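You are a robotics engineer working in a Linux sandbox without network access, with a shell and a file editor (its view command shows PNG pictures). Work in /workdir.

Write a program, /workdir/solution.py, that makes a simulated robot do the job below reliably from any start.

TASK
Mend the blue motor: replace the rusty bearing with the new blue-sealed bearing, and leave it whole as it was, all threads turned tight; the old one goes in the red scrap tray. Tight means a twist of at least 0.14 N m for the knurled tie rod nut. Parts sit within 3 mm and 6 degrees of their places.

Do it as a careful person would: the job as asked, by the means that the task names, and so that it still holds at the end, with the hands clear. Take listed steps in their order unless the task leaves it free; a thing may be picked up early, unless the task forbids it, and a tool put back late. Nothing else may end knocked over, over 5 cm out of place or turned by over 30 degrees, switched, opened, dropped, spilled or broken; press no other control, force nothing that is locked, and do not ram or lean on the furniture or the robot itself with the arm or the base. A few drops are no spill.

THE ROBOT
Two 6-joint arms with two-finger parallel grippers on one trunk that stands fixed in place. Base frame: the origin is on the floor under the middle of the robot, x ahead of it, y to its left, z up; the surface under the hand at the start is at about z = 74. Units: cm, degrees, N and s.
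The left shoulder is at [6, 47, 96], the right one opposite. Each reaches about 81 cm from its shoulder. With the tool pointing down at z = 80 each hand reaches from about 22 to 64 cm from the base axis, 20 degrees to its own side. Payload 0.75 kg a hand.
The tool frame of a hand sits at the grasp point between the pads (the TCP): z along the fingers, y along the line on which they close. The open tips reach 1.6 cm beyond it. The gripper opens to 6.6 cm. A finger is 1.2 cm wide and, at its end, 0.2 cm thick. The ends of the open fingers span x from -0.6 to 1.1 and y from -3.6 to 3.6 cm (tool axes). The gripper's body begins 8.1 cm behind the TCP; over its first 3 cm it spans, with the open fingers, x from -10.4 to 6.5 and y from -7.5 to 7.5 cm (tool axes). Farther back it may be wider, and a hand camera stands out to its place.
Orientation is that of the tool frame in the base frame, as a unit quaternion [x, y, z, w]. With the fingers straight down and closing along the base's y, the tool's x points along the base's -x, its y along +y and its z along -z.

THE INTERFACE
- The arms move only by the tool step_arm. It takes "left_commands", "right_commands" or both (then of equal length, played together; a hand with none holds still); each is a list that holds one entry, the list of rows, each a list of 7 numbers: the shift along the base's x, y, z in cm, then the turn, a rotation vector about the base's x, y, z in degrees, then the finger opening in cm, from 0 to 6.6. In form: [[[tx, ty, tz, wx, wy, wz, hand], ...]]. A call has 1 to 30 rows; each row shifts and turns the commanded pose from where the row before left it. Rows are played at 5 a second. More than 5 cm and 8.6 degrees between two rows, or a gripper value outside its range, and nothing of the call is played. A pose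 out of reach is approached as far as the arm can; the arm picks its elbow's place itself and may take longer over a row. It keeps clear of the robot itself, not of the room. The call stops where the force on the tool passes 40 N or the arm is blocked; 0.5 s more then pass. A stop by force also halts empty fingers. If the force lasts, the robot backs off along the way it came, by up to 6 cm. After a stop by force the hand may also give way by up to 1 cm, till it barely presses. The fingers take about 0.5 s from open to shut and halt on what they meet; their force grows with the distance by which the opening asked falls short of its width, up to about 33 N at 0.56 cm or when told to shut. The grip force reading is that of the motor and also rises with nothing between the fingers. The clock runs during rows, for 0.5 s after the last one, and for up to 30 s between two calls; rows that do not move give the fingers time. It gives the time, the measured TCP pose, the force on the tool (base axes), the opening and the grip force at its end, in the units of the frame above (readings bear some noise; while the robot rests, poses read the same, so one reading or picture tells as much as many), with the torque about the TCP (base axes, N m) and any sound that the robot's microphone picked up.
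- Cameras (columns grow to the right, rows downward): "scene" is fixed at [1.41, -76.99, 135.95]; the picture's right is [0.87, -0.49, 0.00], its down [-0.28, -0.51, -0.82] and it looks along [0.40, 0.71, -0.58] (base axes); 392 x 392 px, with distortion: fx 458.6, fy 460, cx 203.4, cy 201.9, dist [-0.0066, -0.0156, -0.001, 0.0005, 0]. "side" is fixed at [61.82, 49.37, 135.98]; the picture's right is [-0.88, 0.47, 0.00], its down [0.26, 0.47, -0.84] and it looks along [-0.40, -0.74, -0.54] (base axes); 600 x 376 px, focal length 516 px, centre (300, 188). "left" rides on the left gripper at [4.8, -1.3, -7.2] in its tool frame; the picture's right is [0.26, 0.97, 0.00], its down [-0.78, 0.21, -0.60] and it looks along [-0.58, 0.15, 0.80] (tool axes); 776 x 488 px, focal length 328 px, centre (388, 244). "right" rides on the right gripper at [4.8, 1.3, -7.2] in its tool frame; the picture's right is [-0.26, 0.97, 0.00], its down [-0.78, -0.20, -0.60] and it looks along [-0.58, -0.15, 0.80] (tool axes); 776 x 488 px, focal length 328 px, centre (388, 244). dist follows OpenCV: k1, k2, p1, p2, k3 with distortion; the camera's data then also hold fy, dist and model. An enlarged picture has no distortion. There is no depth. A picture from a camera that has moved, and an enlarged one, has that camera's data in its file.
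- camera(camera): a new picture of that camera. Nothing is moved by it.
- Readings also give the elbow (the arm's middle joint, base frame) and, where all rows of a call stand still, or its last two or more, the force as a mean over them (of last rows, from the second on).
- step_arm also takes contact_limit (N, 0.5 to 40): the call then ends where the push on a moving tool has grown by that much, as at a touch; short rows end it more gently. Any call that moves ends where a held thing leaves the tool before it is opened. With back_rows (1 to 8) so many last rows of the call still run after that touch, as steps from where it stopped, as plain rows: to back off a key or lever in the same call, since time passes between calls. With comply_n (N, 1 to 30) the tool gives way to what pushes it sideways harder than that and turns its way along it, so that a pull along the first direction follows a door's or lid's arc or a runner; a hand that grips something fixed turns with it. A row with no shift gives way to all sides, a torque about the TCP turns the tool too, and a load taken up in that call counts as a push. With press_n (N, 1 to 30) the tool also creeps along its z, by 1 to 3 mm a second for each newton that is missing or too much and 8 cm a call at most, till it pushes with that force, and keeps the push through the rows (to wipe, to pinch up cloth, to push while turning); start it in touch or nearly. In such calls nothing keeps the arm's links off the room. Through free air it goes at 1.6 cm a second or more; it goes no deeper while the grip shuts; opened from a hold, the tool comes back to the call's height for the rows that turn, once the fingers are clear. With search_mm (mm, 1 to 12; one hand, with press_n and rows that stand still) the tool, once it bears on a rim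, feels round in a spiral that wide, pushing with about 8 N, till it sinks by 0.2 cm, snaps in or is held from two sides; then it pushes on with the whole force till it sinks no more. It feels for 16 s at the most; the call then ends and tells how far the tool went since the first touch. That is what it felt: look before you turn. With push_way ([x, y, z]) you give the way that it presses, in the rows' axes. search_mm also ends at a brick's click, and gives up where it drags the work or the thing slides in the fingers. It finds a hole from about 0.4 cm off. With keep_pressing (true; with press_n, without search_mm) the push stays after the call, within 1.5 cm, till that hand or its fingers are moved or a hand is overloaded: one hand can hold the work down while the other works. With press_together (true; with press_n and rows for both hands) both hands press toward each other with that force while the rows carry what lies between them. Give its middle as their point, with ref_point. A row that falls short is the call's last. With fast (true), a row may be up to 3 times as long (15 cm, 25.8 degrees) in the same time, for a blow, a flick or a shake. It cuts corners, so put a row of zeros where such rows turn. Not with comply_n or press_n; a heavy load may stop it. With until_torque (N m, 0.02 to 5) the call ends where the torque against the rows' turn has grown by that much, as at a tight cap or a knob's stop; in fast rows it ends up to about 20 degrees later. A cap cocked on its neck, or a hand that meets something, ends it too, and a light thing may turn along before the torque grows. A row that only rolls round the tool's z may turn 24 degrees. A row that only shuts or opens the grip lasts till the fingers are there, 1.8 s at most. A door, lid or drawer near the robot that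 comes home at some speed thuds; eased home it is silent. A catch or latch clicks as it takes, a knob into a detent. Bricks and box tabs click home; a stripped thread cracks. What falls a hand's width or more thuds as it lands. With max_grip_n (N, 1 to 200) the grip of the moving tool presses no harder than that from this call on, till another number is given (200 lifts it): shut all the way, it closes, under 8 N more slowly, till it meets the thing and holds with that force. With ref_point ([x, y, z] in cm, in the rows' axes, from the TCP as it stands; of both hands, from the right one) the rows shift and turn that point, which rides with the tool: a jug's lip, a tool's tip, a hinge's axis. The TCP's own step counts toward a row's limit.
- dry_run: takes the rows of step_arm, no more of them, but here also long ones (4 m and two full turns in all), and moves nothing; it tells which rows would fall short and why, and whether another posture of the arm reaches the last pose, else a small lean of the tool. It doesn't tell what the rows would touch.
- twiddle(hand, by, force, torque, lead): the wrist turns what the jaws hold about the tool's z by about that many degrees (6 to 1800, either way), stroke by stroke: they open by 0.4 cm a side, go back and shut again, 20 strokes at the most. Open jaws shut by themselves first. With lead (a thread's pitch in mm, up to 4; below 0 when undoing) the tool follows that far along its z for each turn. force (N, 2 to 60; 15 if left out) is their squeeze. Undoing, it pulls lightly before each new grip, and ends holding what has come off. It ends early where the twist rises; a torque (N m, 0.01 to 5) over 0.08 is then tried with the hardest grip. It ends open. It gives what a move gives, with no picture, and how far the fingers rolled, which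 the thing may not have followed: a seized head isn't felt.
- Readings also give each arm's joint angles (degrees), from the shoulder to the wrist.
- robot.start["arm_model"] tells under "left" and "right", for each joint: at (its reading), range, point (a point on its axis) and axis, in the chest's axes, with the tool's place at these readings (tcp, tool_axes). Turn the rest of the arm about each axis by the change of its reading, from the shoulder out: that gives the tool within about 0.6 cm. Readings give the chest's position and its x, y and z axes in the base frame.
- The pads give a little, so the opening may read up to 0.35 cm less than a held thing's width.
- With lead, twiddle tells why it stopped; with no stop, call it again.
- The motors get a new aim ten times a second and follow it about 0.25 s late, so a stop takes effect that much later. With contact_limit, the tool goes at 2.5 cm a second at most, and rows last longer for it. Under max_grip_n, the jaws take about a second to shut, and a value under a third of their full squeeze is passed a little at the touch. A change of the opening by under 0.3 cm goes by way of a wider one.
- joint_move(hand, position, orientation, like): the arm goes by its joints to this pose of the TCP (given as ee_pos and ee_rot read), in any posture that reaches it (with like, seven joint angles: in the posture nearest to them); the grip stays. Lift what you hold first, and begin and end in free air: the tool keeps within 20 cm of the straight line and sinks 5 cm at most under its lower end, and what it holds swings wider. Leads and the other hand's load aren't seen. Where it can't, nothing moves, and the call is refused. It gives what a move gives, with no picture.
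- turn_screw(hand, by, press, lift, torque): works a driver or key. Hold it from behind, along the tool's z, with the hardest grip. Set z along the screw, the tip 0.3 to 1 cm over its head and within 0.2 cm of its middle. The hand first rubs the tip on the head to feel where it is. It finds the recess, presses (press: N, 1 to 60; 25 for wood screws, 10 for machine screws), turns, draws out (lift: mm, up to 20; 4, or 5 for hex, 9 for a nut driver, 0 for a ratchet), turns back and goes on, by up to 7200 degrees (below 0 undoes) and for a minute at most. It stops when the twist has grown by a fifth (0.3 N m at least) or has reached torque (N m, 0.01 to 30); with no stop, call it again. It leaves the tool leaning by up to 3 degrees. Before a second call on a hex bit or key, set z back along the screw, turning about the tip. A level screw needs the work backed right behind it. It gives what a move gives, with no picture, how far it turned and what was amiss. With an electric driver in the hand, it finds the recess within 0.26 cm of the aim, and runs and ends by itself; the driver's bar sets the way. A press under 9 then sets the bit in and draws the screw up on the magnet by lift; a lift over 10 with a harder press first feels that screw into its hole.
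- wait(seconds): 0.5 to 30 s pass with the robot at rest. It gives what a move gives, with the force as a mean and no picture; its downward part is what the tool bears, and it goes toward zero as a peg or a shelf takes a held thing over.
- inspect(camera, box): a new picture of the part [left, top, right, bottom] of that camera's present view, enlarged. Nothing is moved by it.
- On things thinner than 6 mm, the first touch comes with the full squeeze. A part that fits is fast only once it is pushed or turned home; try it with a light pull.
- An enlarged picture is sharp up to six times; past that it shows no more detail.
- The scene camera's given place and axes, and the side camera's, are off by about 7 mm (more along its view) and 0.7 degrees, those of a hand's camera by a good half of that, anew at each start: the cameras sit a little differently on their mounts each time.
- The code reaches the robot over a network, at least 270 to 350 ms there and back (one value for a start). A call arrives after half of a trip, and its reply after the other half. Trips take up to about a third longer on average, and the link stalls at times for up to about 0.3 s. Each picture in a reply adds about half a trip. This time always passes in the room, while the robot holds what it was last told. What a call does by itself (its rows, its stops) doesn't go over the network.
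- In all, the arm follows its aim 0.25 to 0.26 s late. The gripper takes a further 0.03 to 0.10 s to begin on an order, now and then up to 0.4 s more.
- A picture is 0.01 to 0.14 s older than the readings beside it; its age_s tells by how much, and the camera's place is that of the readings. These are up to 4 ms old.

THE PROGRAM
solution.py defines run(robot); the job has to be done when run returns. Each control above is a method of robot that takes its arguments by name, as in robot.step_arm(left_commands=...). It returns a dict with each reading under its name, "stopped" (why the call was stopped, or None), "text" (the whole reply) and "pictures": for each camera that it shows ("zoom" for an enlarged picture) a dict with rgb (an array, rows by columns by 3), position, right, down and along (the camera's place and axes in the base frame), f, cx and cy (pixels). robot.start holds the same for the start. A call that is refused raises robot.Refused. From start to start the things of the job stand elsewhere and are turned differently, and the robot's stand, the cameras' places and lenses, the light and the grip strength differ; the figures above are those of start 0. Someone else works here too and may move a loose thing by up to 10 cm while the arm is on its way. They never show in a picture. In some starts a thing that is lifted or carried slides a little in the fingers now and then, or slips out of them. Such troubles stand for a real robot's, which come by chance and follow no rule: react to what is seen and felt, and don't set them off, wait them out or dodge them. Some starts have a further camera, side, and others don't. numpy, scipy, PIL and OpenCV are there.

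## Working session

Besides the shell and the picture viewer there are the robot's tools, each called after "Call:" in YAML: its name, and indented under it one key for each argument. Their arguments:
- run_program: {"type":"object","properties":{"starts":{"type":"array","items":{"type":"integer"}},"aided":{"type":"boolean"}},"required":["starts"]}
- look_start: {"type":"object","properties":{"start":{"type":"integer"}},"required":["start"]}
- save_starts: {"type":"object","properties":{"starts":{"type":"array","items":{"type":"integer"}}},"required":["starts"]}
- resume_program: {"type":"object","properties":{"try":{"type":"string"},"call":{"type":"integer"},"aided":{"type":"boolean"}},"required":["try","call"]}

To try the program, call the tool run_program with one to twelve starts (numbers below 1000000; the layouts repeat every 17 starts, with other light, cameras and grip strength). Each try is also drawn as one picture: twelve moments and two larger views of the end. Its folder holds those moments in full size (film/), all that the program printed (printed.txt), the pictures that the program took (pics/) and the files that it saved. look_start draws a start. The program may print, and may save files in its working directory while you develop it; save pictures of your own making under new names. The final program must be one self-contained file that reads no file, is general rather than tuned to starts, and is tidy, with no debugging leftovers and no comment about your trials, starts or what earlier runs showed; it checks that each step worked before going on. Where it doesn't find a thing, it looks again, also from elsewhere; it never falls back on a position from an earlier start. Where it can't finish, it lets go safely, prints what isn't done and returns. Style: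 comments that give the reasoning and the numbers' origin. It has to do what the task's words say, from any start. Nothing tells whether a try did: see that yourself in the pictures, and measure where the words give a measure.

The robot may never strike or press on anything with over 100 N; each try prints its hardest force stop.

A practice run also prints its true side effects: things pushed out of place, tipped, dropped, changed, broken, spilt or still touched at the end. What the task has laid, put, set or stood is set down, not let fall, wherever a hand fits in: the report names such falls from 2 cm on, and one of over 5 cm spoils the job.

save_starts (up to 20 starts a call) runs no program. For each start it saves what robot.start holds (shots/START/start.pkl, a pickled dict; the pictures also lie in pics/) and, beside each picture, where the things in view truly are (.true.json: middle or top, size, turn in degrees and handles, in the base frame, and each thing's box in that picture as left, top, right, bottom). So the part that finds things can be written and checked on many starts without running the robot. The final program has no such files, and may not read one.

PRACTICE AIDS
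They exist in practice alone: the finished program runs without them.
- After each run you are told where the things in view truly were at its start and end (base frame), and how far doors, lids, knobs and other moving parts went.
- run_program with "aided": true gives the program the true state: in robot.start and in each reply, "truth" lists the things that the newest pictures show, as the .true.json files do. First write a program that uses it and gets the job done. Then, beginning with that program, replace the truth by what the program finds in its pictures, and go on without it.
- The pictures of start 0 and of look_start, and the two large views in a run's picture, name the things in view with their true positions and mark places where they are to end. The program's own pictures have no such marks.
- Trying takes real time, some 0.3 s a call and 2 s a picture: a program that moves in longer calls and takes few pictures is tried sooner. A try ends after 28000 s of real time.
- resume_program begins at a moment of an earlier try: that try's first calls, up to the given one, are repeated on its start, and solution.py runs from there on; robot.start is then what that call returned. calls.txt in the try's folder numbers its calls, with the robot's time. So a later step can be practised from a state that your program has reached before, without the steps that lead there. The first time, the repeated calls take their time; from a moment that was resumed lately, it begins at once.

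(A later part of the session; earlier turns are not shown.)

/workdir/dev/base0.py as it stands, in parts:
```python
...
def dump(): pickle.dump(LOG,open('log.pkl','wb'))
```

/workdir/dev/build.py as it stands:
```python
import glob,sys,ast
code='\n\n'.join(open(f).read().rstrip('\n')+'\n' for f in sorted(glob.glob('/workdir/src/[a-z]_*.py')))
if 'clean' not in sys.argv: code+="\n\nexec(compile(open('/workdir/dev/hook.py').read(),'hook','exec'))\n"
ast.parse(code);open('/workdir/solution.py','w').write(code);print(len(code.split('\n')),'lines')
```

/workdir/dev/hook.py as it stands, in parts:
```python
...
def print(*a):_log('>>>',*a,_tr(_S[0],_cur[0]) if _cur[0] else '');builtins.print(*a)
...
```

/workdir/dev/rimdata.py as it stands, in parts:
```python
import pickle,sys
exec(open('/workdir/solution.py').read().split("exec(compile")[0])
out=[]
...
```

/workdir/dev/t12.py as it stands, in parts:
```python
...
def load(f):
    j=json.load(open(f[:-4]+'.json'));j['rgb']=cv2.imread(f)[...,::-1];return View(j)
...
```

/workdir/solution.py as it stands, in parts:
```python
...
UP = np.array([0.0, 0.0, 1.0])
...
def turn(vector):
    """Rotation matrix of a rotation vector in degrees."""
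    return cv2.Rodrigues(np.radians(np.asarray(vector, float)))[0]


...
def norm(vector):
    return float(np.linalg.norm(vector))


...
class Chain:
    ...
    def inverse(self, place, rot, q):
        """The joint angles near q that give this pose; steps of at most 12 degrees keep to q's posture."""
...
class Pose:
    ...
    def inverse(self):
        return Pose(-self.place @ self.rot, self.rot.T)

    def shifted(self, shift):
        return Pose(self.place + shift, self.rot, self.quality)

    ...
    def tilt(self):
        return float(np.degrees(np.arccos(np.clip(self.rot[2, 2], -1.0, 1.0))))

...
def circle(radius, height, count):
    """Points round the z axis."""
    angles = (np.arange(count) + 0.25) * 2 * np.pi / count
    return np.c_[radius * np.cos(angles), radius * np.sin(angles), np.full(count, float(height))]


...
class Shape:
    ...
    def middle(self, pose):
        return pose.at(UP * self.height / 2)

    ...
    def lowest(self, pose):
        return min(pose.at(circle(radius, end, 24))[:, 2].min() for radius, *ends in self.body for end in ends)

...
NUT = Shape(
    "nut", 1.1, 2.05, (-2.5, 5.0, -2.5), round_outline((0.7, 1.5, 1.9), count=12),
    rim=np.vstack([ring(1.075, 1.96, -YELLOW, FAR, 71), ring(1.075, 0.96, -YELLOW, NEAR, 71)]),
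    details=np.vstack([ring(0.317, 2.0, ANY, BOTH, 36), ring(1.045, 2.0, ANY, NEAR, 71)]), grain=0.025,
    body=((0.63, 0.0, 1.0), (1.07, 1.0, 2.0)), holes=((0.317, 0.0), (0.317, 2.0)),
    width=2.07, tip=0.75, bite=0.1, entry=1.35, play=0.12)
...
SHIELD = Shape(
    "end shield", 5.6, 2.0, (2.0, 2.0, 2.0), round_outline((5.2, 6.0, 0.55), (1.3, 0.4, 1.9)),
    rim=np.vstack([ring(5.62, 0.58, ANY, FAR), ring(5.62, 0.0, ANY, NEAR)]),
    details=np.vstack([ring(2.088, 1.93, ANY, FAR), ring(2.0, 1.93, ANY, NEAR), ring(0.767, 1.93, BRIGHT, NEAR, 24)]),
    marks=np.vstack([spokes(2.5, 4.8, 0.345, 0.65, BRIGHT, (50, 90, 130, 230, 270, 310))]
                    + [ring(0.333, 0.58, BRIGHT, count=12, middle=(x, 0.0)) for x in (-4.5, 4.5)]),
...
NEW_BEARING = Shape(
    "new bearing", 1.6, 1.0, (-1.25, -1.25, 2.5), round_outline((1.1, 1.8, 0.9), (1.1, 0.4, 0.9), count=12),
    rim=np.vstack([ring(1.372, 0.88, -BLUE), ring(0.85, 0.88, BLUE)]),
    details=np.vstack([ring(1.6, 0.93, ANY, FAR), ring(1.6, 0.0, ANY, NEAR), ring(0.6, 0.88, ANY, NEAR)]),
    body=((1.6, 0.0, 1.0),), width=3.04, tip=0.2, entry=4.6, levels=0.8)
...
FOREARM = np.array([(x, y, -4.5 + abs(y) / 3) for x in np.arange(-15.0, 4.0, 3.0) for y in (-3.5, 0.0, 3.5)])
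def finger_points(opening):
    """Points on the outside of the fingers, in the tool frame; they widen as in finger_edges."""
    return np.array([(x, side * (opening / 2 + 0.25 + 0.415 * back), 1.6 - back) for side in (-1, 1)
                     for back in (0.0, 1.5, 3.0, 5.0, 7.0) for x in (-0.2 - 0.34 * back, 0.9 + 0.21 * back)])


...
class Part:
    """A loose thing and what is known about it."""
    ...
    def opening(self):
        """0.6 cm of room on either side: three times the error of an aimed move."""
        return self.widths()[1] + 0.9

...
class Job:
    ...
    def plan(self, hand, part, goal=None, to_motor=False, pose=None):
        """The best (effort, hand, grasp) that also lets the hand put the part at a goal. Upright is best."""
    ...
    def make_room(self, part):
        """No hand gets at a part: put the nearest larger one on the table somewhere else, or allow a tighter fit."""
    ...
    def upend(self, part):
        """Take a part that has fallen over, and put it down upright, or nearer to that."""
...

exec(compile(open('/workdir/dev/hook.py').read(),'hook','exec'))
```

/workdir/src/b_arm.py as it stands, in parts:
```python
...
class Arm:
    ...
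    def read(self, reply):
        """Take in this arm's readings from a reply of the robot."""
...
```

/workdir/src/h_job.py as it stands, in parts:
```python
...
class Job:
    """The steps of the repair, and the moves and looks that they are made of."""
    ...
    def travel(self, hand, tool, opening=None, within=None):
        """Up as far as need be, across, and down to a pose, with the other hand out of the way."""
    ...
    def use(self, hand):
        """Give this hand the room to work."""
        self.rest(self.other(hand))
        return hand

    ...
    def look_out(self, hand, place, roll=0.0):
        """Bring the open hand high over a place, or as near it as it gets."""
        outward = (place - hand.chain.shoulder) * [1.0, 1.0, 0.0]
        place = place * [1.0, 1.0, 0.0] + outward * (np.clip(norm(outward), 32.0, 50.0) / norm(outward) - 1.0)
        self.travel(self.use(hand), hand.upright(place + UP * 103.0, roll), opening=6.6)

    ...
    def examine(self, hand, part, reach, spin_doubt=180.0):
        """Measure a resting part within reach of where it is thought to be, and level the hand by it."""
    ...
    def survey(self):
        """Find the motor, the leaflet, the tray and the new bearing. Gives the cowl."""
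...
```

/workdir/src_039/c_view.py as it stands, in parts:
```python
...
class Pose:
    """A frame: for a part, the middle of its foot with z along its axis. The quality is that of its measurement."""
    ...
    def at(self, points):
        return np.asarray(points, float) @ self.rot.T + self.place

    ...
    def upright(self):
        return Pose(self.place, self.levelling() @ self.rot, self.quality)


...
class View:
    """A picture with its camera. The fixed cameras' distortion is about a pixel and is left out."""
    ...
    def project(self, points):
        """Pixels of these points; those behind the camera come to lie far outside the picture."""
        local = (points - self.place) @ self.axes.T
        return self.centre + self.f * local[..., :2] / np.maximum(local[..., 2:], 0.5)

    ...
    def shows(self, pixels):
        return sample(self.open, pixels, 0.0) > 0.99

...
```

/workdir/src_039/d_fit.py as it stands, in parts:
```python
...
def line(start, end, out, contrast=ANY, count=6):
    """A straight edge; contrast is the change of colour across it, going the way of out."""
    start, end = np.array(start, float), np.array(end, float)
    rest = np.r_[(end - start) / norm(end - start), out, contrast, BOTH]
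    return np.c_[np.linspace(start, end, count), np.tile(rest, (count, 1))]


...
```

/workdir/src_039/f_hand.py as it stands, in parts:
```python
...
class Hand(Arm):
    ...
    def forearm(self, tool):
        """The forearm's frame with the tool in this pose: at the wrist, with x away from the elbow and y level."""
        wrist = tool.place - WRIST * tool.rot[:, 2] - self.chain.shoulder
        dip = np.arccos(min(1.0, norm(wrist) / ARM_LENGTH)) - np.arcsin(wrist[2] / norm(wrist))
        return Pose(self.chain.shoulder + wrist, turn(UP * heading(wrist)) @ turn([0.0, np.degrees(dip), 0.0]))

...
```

View /workdir/pics/o.png

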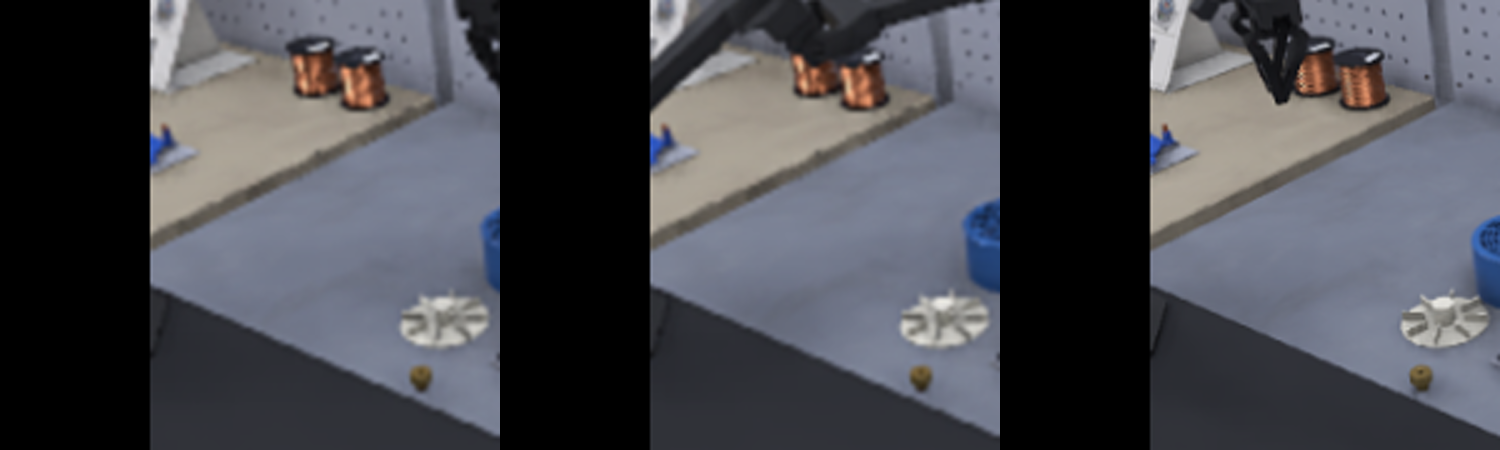

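```bash
cd /workdir && cat > dev/g1.py <<'EOF'
exec(open('/workdir/dev/t10.py').read().split("if __name__")[0])
import glob
T=[]
for s in sorted(glob.glob('/workdir/shots/*/start.pkl'))[:12]:
    st=pickle.load(open(s,'rb'))
    for cam in('side','scene'):
        if cam not in st['pictures']:continue
        v=View(st['pictures'][cam])
        for side in('left','right'):
            tool=Pose(st[side+'_ee_pos'],Rotation.from_quat(st[side+'_ee_rot']).as_matrix())
            c=tool.at([0,0,-8.]);c0=v.project(c)
            if not v.shows(c0[None])[0]:continue
            W=400;r=15*v.f/((c-v.place)@v.axes[2]);S=W/(2*r)
            A=np.array([[S,0,W/2-S*(c0[0]-.5)],[0,S,W/2-S*(c0[1]-.5)]]);im=cv2.warpAffine(np.uint8(255*(v.rgb[...,::-1]/255)**.55),A,(W,W),flags=cv2.INTER_CUBIC)
            P=lambda p:tuple(((v.project(tool.at(p))-c0)*S+W/2).astype(int).tolist())
            q=[(-10.4,-7.5),(6.5,-7.5),(6.5,7.5),(-10.4,7.5)]
            for k in range(4):cv2.line(im,P([*q[k],-8.1]),P([*q[k-1],-8.1]),(0,255,255) if k!=2 else (0,0,255),1)
            cv2.line(im,P([0,0,0]),P([0,0,-20]),(0,255,0),1);T.append(im)
T=T[:12];T+=[T[0]*0]*(-len(T)%4)
cv2.imwrite('/workdir/pics/o.png',np.vstack([np.hstack(T[k:k+4]) for k in range(0,len(T),4)]))
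EOF
python3 dev/g1.py
```

```text
(no output)
```

View /workdir/pics/o.png

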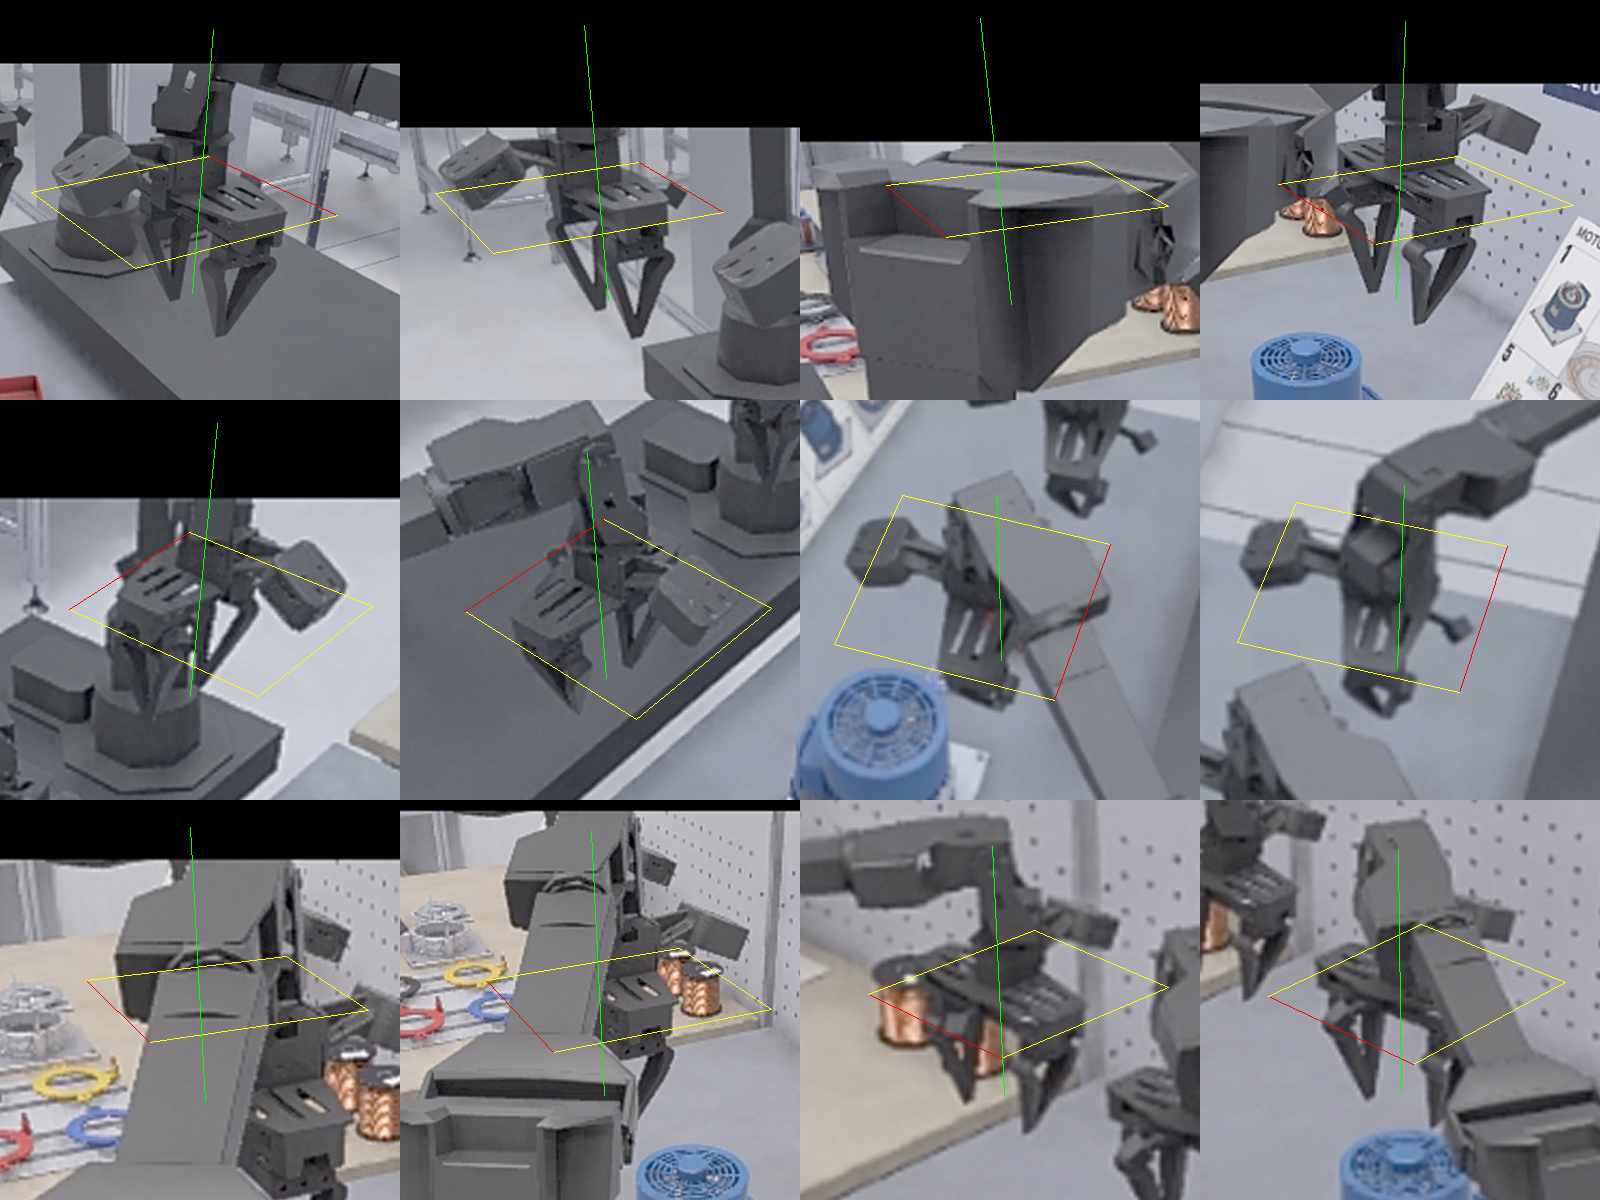

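```bash
cd /workdir && cat > dev/shape1.py <<'EOF'
# dev only: pictures of the gripper from the fixed cameras
def _work(self):
    self.survey();out=[]
    for hand in self.hands:
        self.use(hand);m=self.bench.motor.place
        self.look_out(hand,m);self.examine(hand,copy(self.bench.parts[-1]),4.)
        for roll,lean,op in((0,0,4.),(90,0,4.),(-90,0,4.),(45,0,6.6),(-45,0,2.),(135,0,4.)):
            self.travel(hand,hand.upright(np.array([38.,0,97]),roll),opening=op)
            for cam in('scene','side'):
                v=View(self.robot.start['pictures'][cam]);c=hand.tool.at([0,0,-10.]);c0=v.project(c);r=16*v.f/((c-v.place)@v.axes[2]);H,W=v.rgb.shape[:2]
                box=[int(max(0,c0[0]-r)),int(max(0,c0[1]-r)),int(min(W,c0[0]+r)),int(min(H,c0[1]+r))]
                p=self.robot.inspect(camera=cam,box=box)['pictures']['zoom'];f=hand.forearm(hand.tool)
                out.append(dict(pic=p,tool=(hand.place,hand.tool.rot),fore=(f.place,f.rot),side=hand.side,w=hand.width,cam=cam))
    pickle.dump(out,open('shape.pkl','wb'))
Job.work=_work
EOF
echo shape1 > dev/mode.txt; python3 dev/build.py
```

```text
1839 lines
```

Call:
run_program:
  starts: [0]
  aided: true

```text
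start 0: the program ran to its end; ended at 127 s after 72 calls; force stops 0; side effects: none; picture: runs/040_start0/film.png
truly, at the start (base frame, cm): blue-sealed bearing middle [46.6, -11.8, 74.5], turned -38.0 degrees; end shield middle [37.0, 0.0, 85.0], turned -90.0 degrees; cream fan middle [37.0, 0.0, 88.3], turned -90.0 degrees; blue fan cowl middle [37.0, 0.0, 87.5], turned -90.0 degrees; scrap top [32.5, -24.0, 74.4], turned 73.0 degrees; red scrap tray middle [32.5, -24.0, 75.5], turned 73.0 degrees; leaflet middle [64.3, -22.3, 87.3], turned -95.0 degrees
truly, at the end (base frame, cm): blue-sealed bearing middle [46.6, -11.8, 74.5], turned -38.0 degrees; end shield middle [37.0, 0.0, 85.0], turned -90.0 degrees; knurled tie rod nut middle [37.0, -4.5, 85.6], turned -90.0 degrees; cream fan middle [37.0, 0.0, 88.3], turned -90.0 degrees; blue fan cowl middle [37.0, 0.0, 87.5], turned -90.0 degrees; scrap top [32.5, -24.0, 74.4], turned 73.0 degrees; red scrap tray middle [32.5, -24.0, 75.5], turned 73.0 degrees; leaflet middle [64.3, -22.3, 87.3], turned -95.0 degrees
Not done: remove the cowl, remove the fan, remove the nut, remove the nut, remove the end shield, scrap the rusty bearing, fit the new bearing, fit the end shield, fit the nut, fit the nut, fit the fan, fit the cowl.
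```

```bash
cd /workdir && cat > dev/g2.py <<'EOF'
import pickle,sys
exec(open('/workdir/solution.py').read().split("exec(compile")[0])
D=pickle.load(open('/workdir/runs/040_start0/shape.pkl','rb'))
BOX=eval(open('/workdir/dev/boxes.txt').read())
T=[]
for k in map(int,sys.argv[1:]):
    d=D[k];v=View(d['pic']);tool=Pose(*d['tool']);c=tool.at([0,0,-9.]);c0=v.project(c)
    W=520;r=14*v.f/((c-v.place)@v.axes[2]);S=W/(2*r)
    A=np.array([[S,0,W/2-S*(c0[0]-.5)],[0,S,W/2-S*(c0[1]-.5)]]);im=cv2.warpAffine(np.uint8(255*(v.rgb[...,::-1]/255)**.55),A,(W,W),flags=cv2.INTER_AREA)
    P=lambda p,f=tool:tuple(((v.project(f.at(p))-c0)*S+W/2).astype(int).tolist())
    for b,col in zip(BOX,[(0,255,255),(0,0,255),(255,255,0),(0,255,0),(255,0,255),(255,128,0)]*2):
        C=list(product(*b))
        for p in C:
            for q in C:
                if sum(a!=e for a,e in zip(p,q))==1:cv2.line(im,P(p),P(q),col,1)
    for p in finger_points(d['w']):cv2.circle(im,P(p),2,(255,255,255),-1)
    for p in FOREARM:cv2.circle(im,P(p,Pose(*d['fore'])),2,(0,128,255),-1)
    cv2.putText(im,'%d %s %s'%(k,d['side'],d['cam']),(3,14),0,.5,(0,255,255),1);T.append(im)
T+=[T[0]*0]*(-len(T)%3)
cv2.imwrite('/workdir/pics/o.png',np.vstack([np.hstack(T[k:k+3]) for k in range(0,len(T),3)]))
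EOF
echo '[((-3,3),(-7.5,7.5),(-8.1,-11.1)),((-10.8,-5),(-2.5,2.5),(-8.3,-15)),((3.5,6.5),(-3,3),(-6.3,-9.5)),((-3,3),(-3,3),(-11,-20))]' > dev/boxes.txt; python3 dev/g2.py 0 1 2 3 4 5 6 7 9
```

```text
(no output)
```

View /workdir/pics/o.png

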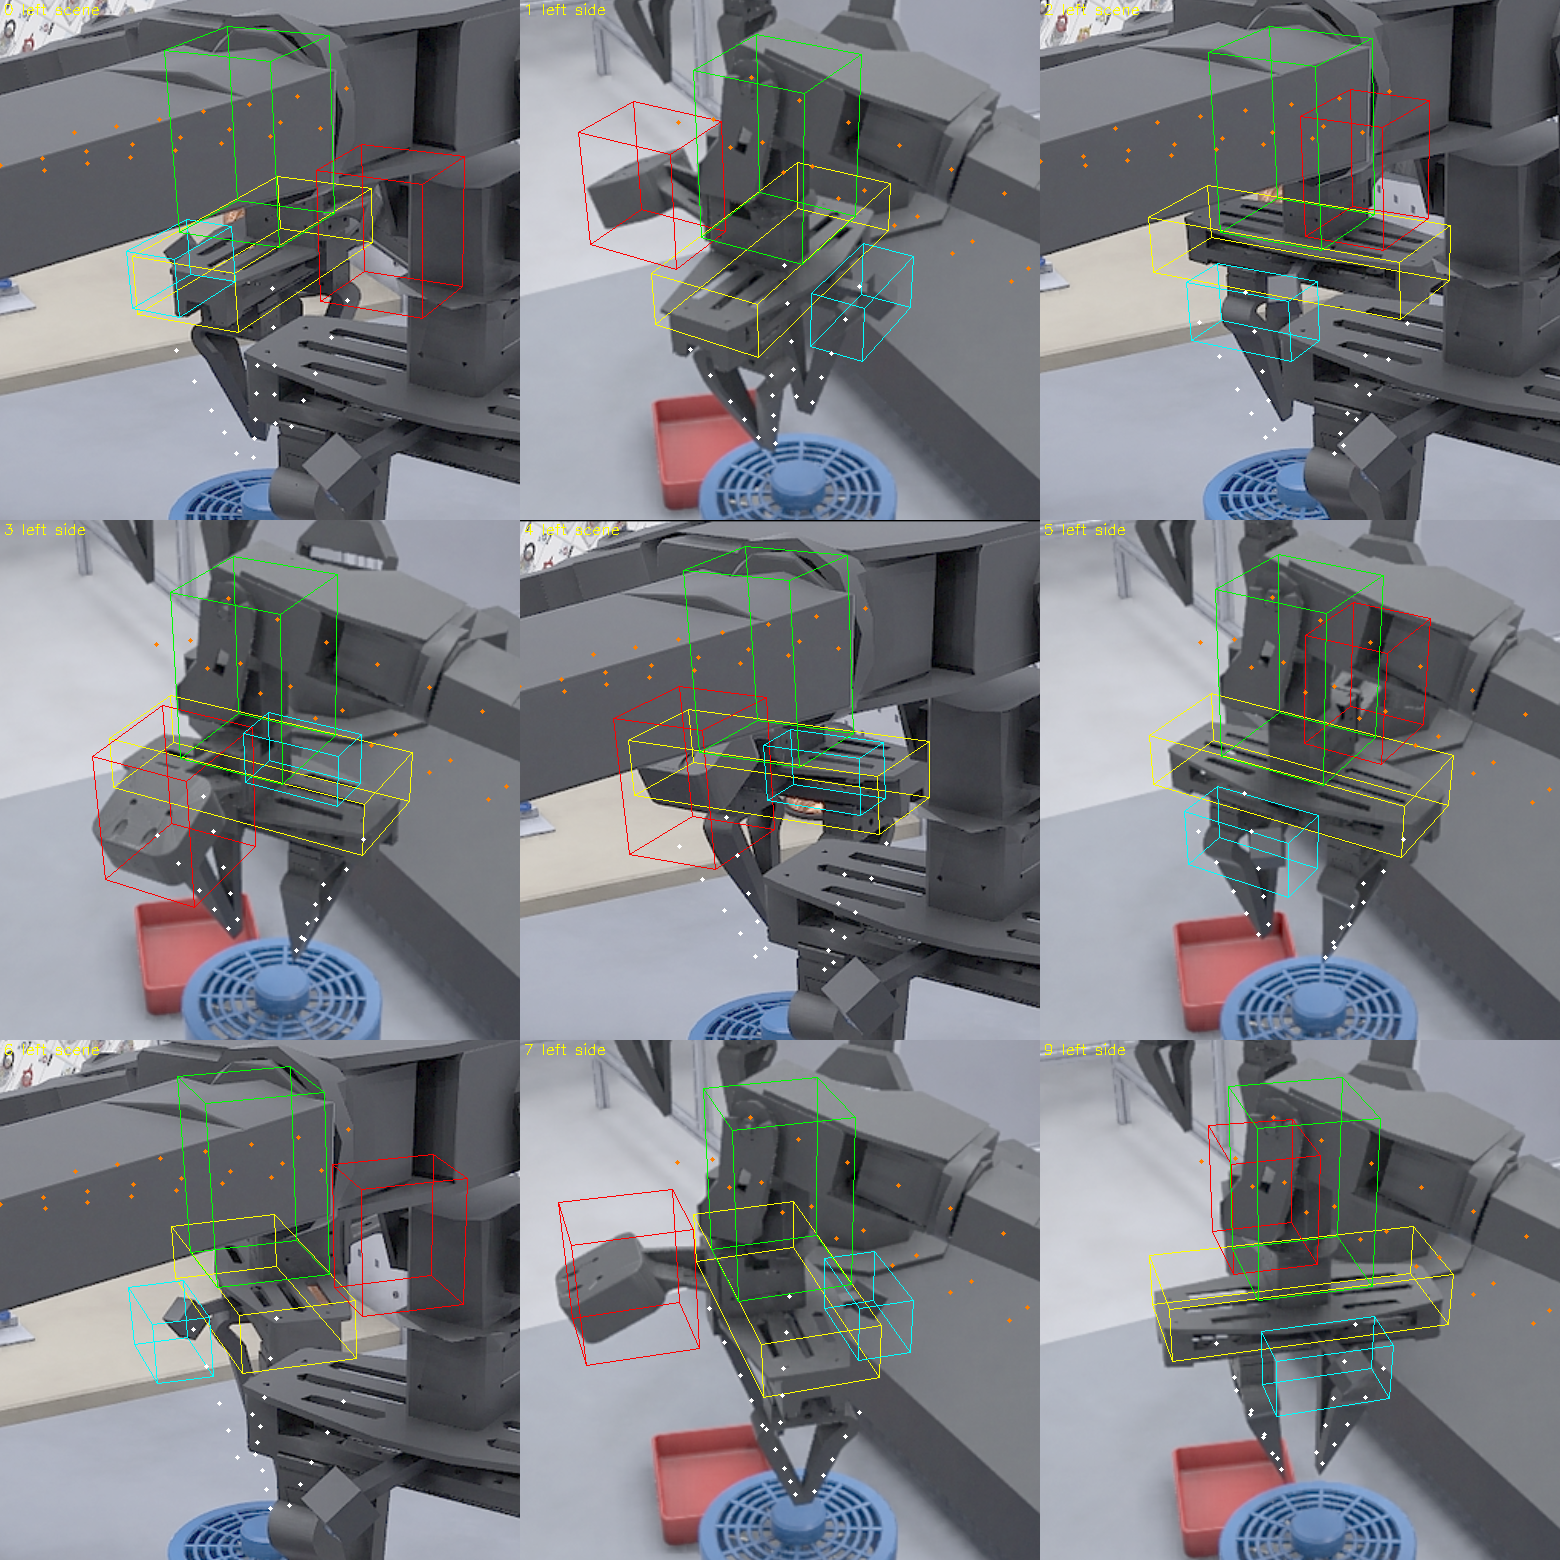

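```bash
cd /workdir && echo '[((-2.5,2.5),(-7.5,7.5),(-7.0,-9.8)),((-11,-5.5),(-2.5,2.5),(-8.0,-13)),((4.3,6.5),(0.2,2.6),(-6.6,-9.0)),((-3,3),(-3,3),(-10,-20))]' > dev/boxes.txt; python3 dev/g2.py 12 14 16 18 20 22 13 15 17
```

```text
(no output)
```

View /workdir/pics/o.png

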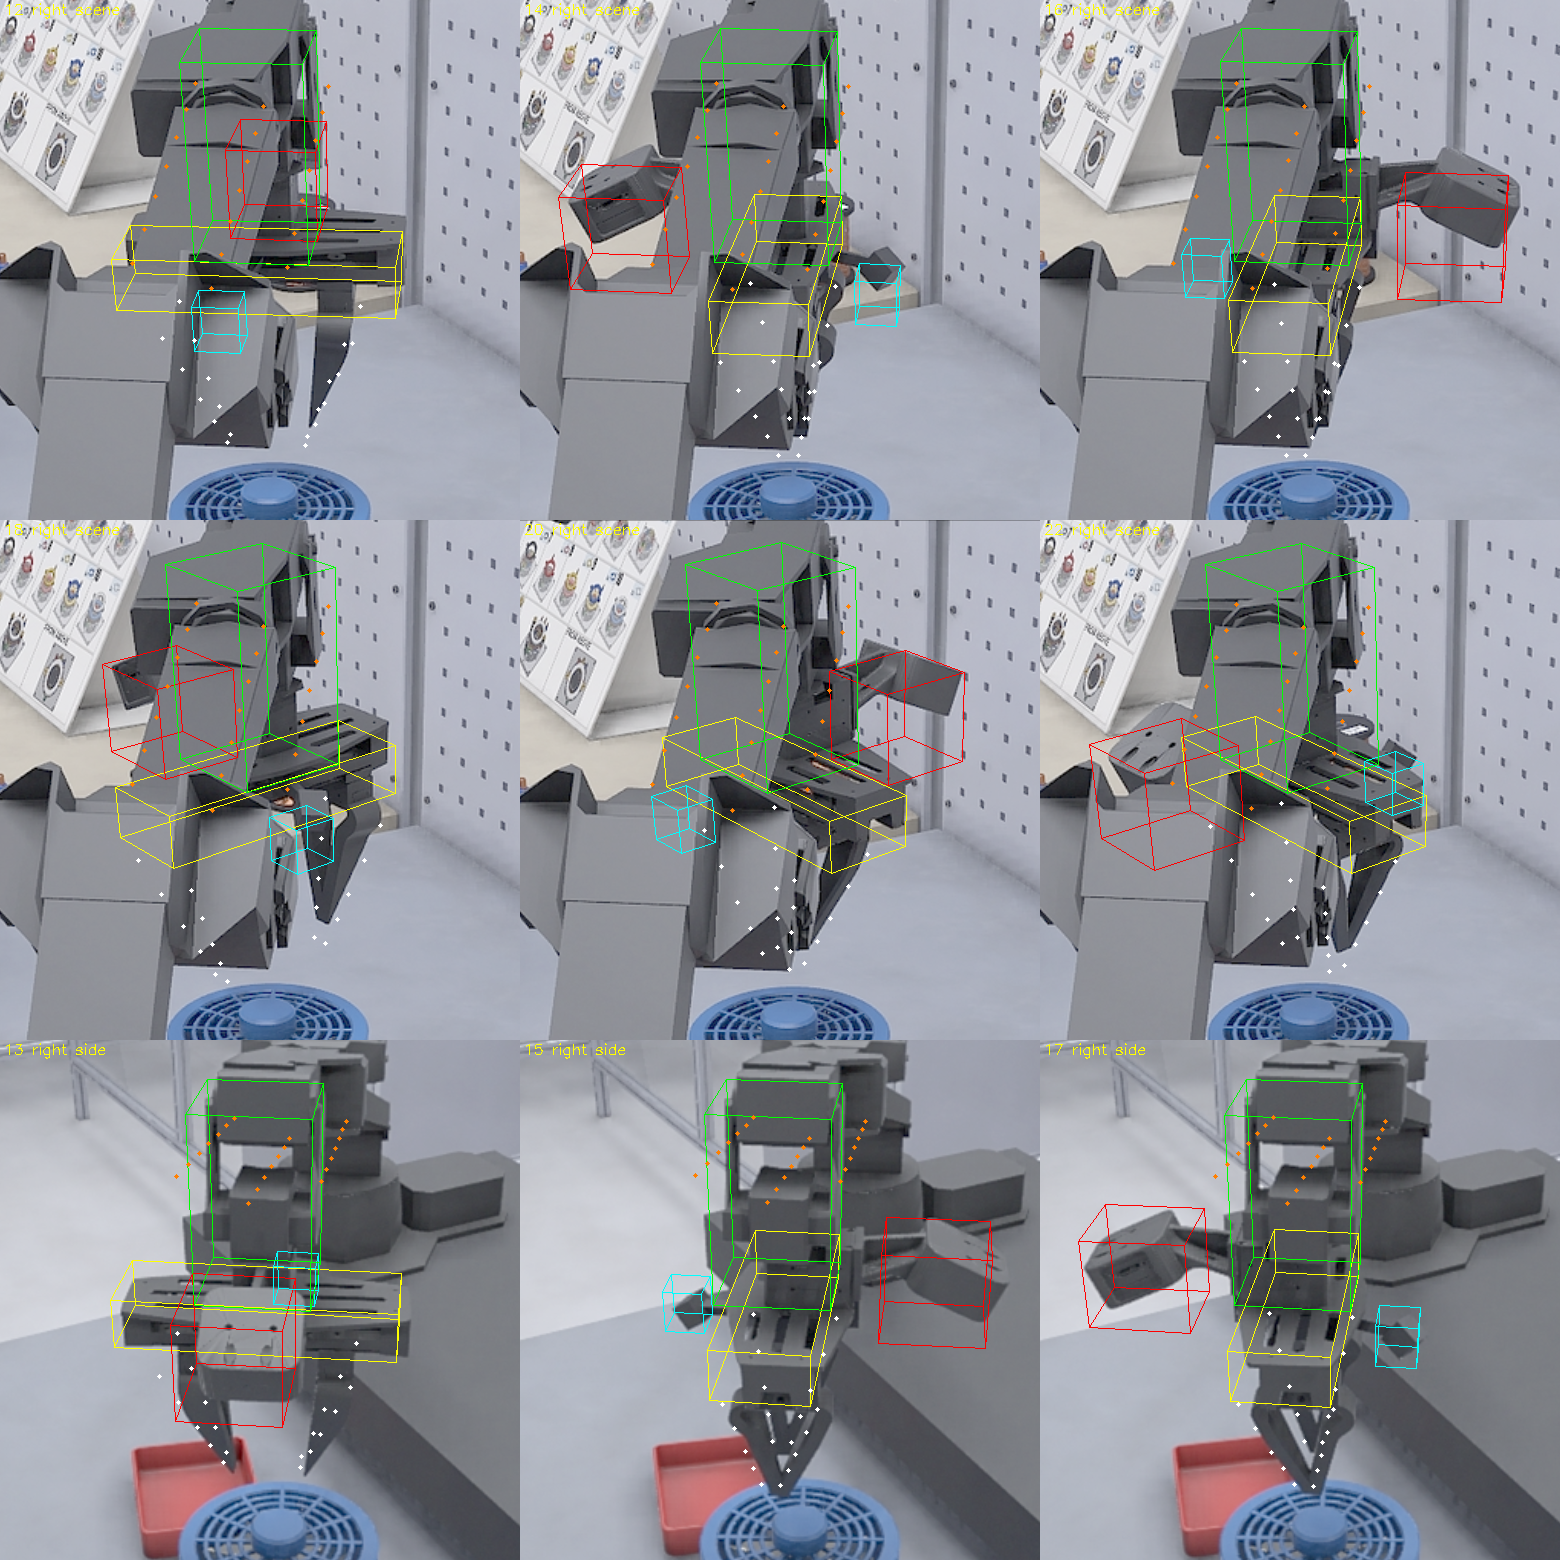

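```bash
cd /workdir && : > dev/mode.txt && python3 dev/build.py && cp solution.py /tmp/sol_old.py && cat > dev/t13.py <<'EOF'
import pickle,sys,time,collections,json
exec(open(sys.argv[1]).read().split("# dev only: logs")[0])
np.set_printoptions(suppress=True,precision=1,linewidth=200)
class R:
    Refused=Exception
r=R();r.start=pickle.load(open('/workdir/shots/0/start.pkl','rb'))
J=Job(r);b=J.bench;LAY=json.load(open('/workdir/dev/layouts.json'))
def setup(k):
    v=LAY[str(k)];b.motor=Pose([*v[:2],74]);b.leaflet=Pose([*v[2:4],74],turn(UP*v[4]));b.tray.pose=Pose([*v[5:7],74],turn(UP*v[7]));b.new.pose=None
    b.parts=[b.tray,Part(SHIELD,b.motor.shifted(UP*10),True)]
    if hasattr(b,'box'):b.box=Pose(b.motor.place,turn(UP*rng.uniform(-10,10)))
def boxgap(P,lo,hi):return np.maximum(np.array(lo)-P,P-np.array(hi)).max(1).min()
def real(P):
    Q=P-b.motor.place;r=np.linalg.norm(Q[:,:2],axis=1);g={}
    g['plate']=boxgap(Q,[-7,-7,-9],[7,7,.6]);g['box']=min(boxgap(Q,[5,-3.3,3],[8.9,3.3,8.3]),boxgap(Q,[6.2,-5.3,4.5],[8.2,0,6.5]))
    g['housing']=min(np.maximum(r-6.5,Q[:,2]-10).min(),np.maximum(r-.6,Q[:,2]-15).min(),np.maximum(r-5.6,Q[:,2]-10.6).min(),np.maximum(r-2.1,Q[:,2]-12).min())
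    x,y,z=b.leaflet.inverse().at(P).T;g['leaf']=np.maximum(.49*z-.87*(x+9.4),np.abs(y)-21).min()
    x,y,z=np.abs(b.tray.pose.inverse().at(P)).T;g['tray']=np.maximum(np.abs(np.maximum(x-6,y-5))-.4,z-3).min()
    g['plat']=np.maximum(P[:,0]-19,P[:,2]-83).min();g['table']=P[:,2].min()-74;return g
BX=[((-2.5,2.5),(-7.5,7.5),(-9.8,-7.0)),((-11,-6),(-2.3,2.3),(-13,-9)),((4.3,6.5),(-2.4,2.4),(-9,-6.8)),((-3,3),(-3,3),(-20,-10))]
REAL=np.vstack([list(product(*[np.linspace(lo,hi,int((hi-lo)/1.2)+2) for lo,hi in bx])) for bx in BX])
def fingers(o):return np.array([(x,s*(o/2+k*(.25+.415*bk)),1.6-bk) for s in(-1,1) for k in(0,1) for bk in np.arange(0,7.1,.7) for x in np.linspace(-.1-.34*bk,.84+.21*bk,3)])
class Got(Exception):pass
def app(hand,part,grasp):raise Got(hand,grasp)
J.approach=app
if __name__=='__main__':
  C=collections.Counter();rng=np.random.default_rng(2);t0=time.time();N=int(sys.argv[2]);kind=sys.argv[3]
  for n in range(N):
    while 1:
        setup(n%17);a=rng.uniform(0,6.283);p=b.motor.place+rng.uniform(7.7,13)*np.array([np.cos(a),np.sin(a),0]);q=p-b.motor.place
        shape=NUT if kind!='bearing' else NEW_BEARING;on=np.abs(q[:2]).max()<7-.3
        rot=turn(UP*rng.uniform(0,360))@turn([0,{'nut':rng.choice([66,90]),'up':0,'bearing':0}[kind],0]);pose=Pose(np.zeros(3),rot)
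        pose=pose.shifted(p+UP*.6*on-np.r_[shape.middle(pose)[:2],shape.lowest(pose)])
        g=real(pose.at(np.vstack([circle(r_,z,12) for r_,*e in shape.body for z in e]))+UP*.05)
        if min(g.values())>=0:break
    part=Part(shape,pose);part.fallen=True;b.parts.append(part)
    try:
        for _ in range(8):
            if kind=='nut':J.upend(part)
            else:
                e,h,gr=min((J.plan(h,part) for h in J.hands),key=lambda x:x[0])
                if e<np.inf:raise Got(h,gr)
                J.make_room(part)
    except Trouble:
        C['none']+=1;print(n%17,q[:2],'none');continue
    except Got as e:hand,grasp=e.args
    t=pose@grasp;P=np.vstack([REAL,fingers(part.opening())]);g=real(np.vstack([t.at(P),t.at(P-UP*2.7),t.at(P-UP*5.5)]))
    bad={a:round(float(v),1) for a,v in g.items() if v<-.25}
    C['hit' if bad else 'ok']+=1;C['c%.1f'%part.concession]+=1
    if bad:print(n%17,q[:2],part.concession,hand.side[0],'lean%.0f'%(180-t.tilt()),bad)
  print(sorted(C.items()),'%.1f s each'%((time.time()-t0)/N))
EOF
(timeout 560 python3 dev/t13.py /tmp/sol_old.py 68 nut > /tmp/o1.txt) & (timeout 560 python3 dev/t13.py /tmp/sol_old.py 68 bearing > /tmp/o2.txt); wait; cat /tmp/o1.txt | tail -32; tail -22 /tmp/o2.txt
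```

```text
1839 linesTraceback (most recent call last):
  File "/workdir/dev/t13.py", line 39, in <module>
    if kind=='nut':J.upend(part)
                   ~~~~~~~^^^^^^
  File "hook", line 58, in g
AttributeError: 'NoneType' object has no attribute 'n'
Traceback (most recent call last):
  File "/workdir/dev/t13.py", line 43, in <module>
    J.make_room(part)
    ~~~~~~~~~~~^^^^^^
  File "hook", line 58, in g
AttributeError: 'NoneType' object has no attribute 'n'
```

```bash
cd /workdir && cp solution_039.py.bak /tmp/sol_old.py; (timeout 560 python3 dev/t13.py /tmp/sol_old.py 68 nut > /tmp/o1.txt) & (timeout 560 python3 dev/t13.py /tmp/sol_old.py 68 bearing > /tmp/o2.txt); wait; cat /tmp/o1.txt | tail -32; tail -22 /tmp/o2.txt
```

```text
2 [8.6 3.1] none
5 [ 9.1 -4.7] 1.0 r lean37 {'box': -0.4}
6 [6.5 5.1] 1.5 l lean32 {'housing': -0.6}
11 [-8.8 -1.3] none
14 [-9.8 -6.4] 0.0 r lean18 {'plat': -0.8}
15 [5.9 5.1] none
3 [9.2 0.7] 1.5 l lean30 {'box': -0.8, 'housing': -0.9}
4 [6.2 5.1] none
5 [-8.8  3.1] none
6 [ 7.8 -1.9] none
7 [-10.8   3. ] 0.0 l lean15 {'plat': -0.4}
8 [ 2.2 -7.7] none
9 [-6.1 -5.4] none
11 [10.8 -1.7] 1.0 l lean28 {'box': -0.3, 'housing': -0.7}
14 [6.1 4.7] none
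1 [0.5 8.5] none
3 [ 9.  -1.6] none
8 [0.6 8.1] none
11 [ 9.4 -1.6] none
12 [ 8.3 -2.3] none
14 [ 9.  -0.7] none
15 [-5.1  6.3] none
1 [10.2 -4. ] none
7 [9.3 1.3] 0.5 l lean12 {'box': -0.6}
16 [ 9. -5.] none
[('c0.0', 30), ('c0.5', 8), ('c1.0', 9), ('c1.5', 3), ('hit', 7), ('none', 18), ('ok', 43)] 0.5 s each
5 [ 9.1 -4.7] 1.5 r lean36 {'plate': -0.3}
6 [6.5 5.1] 1.5 l lean12 {'box': -0.7}
11 [-8.8 -1.3] 1.0 l lean12 {'housing': -0.3}
14 [-9.8  3.1] 0.0 l lean16 {'plat': -0.7}
15 [-12.7  -0.3] 0.0 l lean8 {'plat': -0.6}
1 [9.2 0.7] 1.5 l lean8 {'box': -0.6, 'housing': -1.2}
11 [11.1 -2.8] none
12 [ 9.  -1.6] none
16 [6.7 5.6] 1.5 l lean4 {'box': -0.9, 'housing': -0.3}
3 [ 9.4 -1.6] none
5 [ 9.  -0.7] 1.5 l lean12 {'box': -1.3}
6 [-5.1  6.3] 1.5 l lean8 {'housing': -0.3}
7 [-9.8 -1.6] 0.0 l lean20 {'plat': -0.8}
13 [9.3 1.3] 1.0 l lean8 {'box': -0.8, 'housing': -1.2}
1 [-8.7  2.1] 0.5 l lean12 {'housing': -0.3}
4 [ 9. -5.] none
5 [-9.  -2.6] 0.5 r lean16 {'plat': -0.3}
7 [11.3 -3.4] 1.0 l lean36 {'box': -1.1}
14 [-10.1   6.2] 0.0 l lean12 {'plat': -0.6}
15 [-10.9  -3.1] 0.0 r lean12 {'plat': -0.9}
16 [-6.1 -5.7] 1.5 r lean16 {'housing': -0.3}
[('c0.0', 40), ('c0.5', 9), ('c1.0', 7), ('c1.5', 8), ('hit', 17), ('none', 4), ('ok', 47)] 0.3 s each
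```

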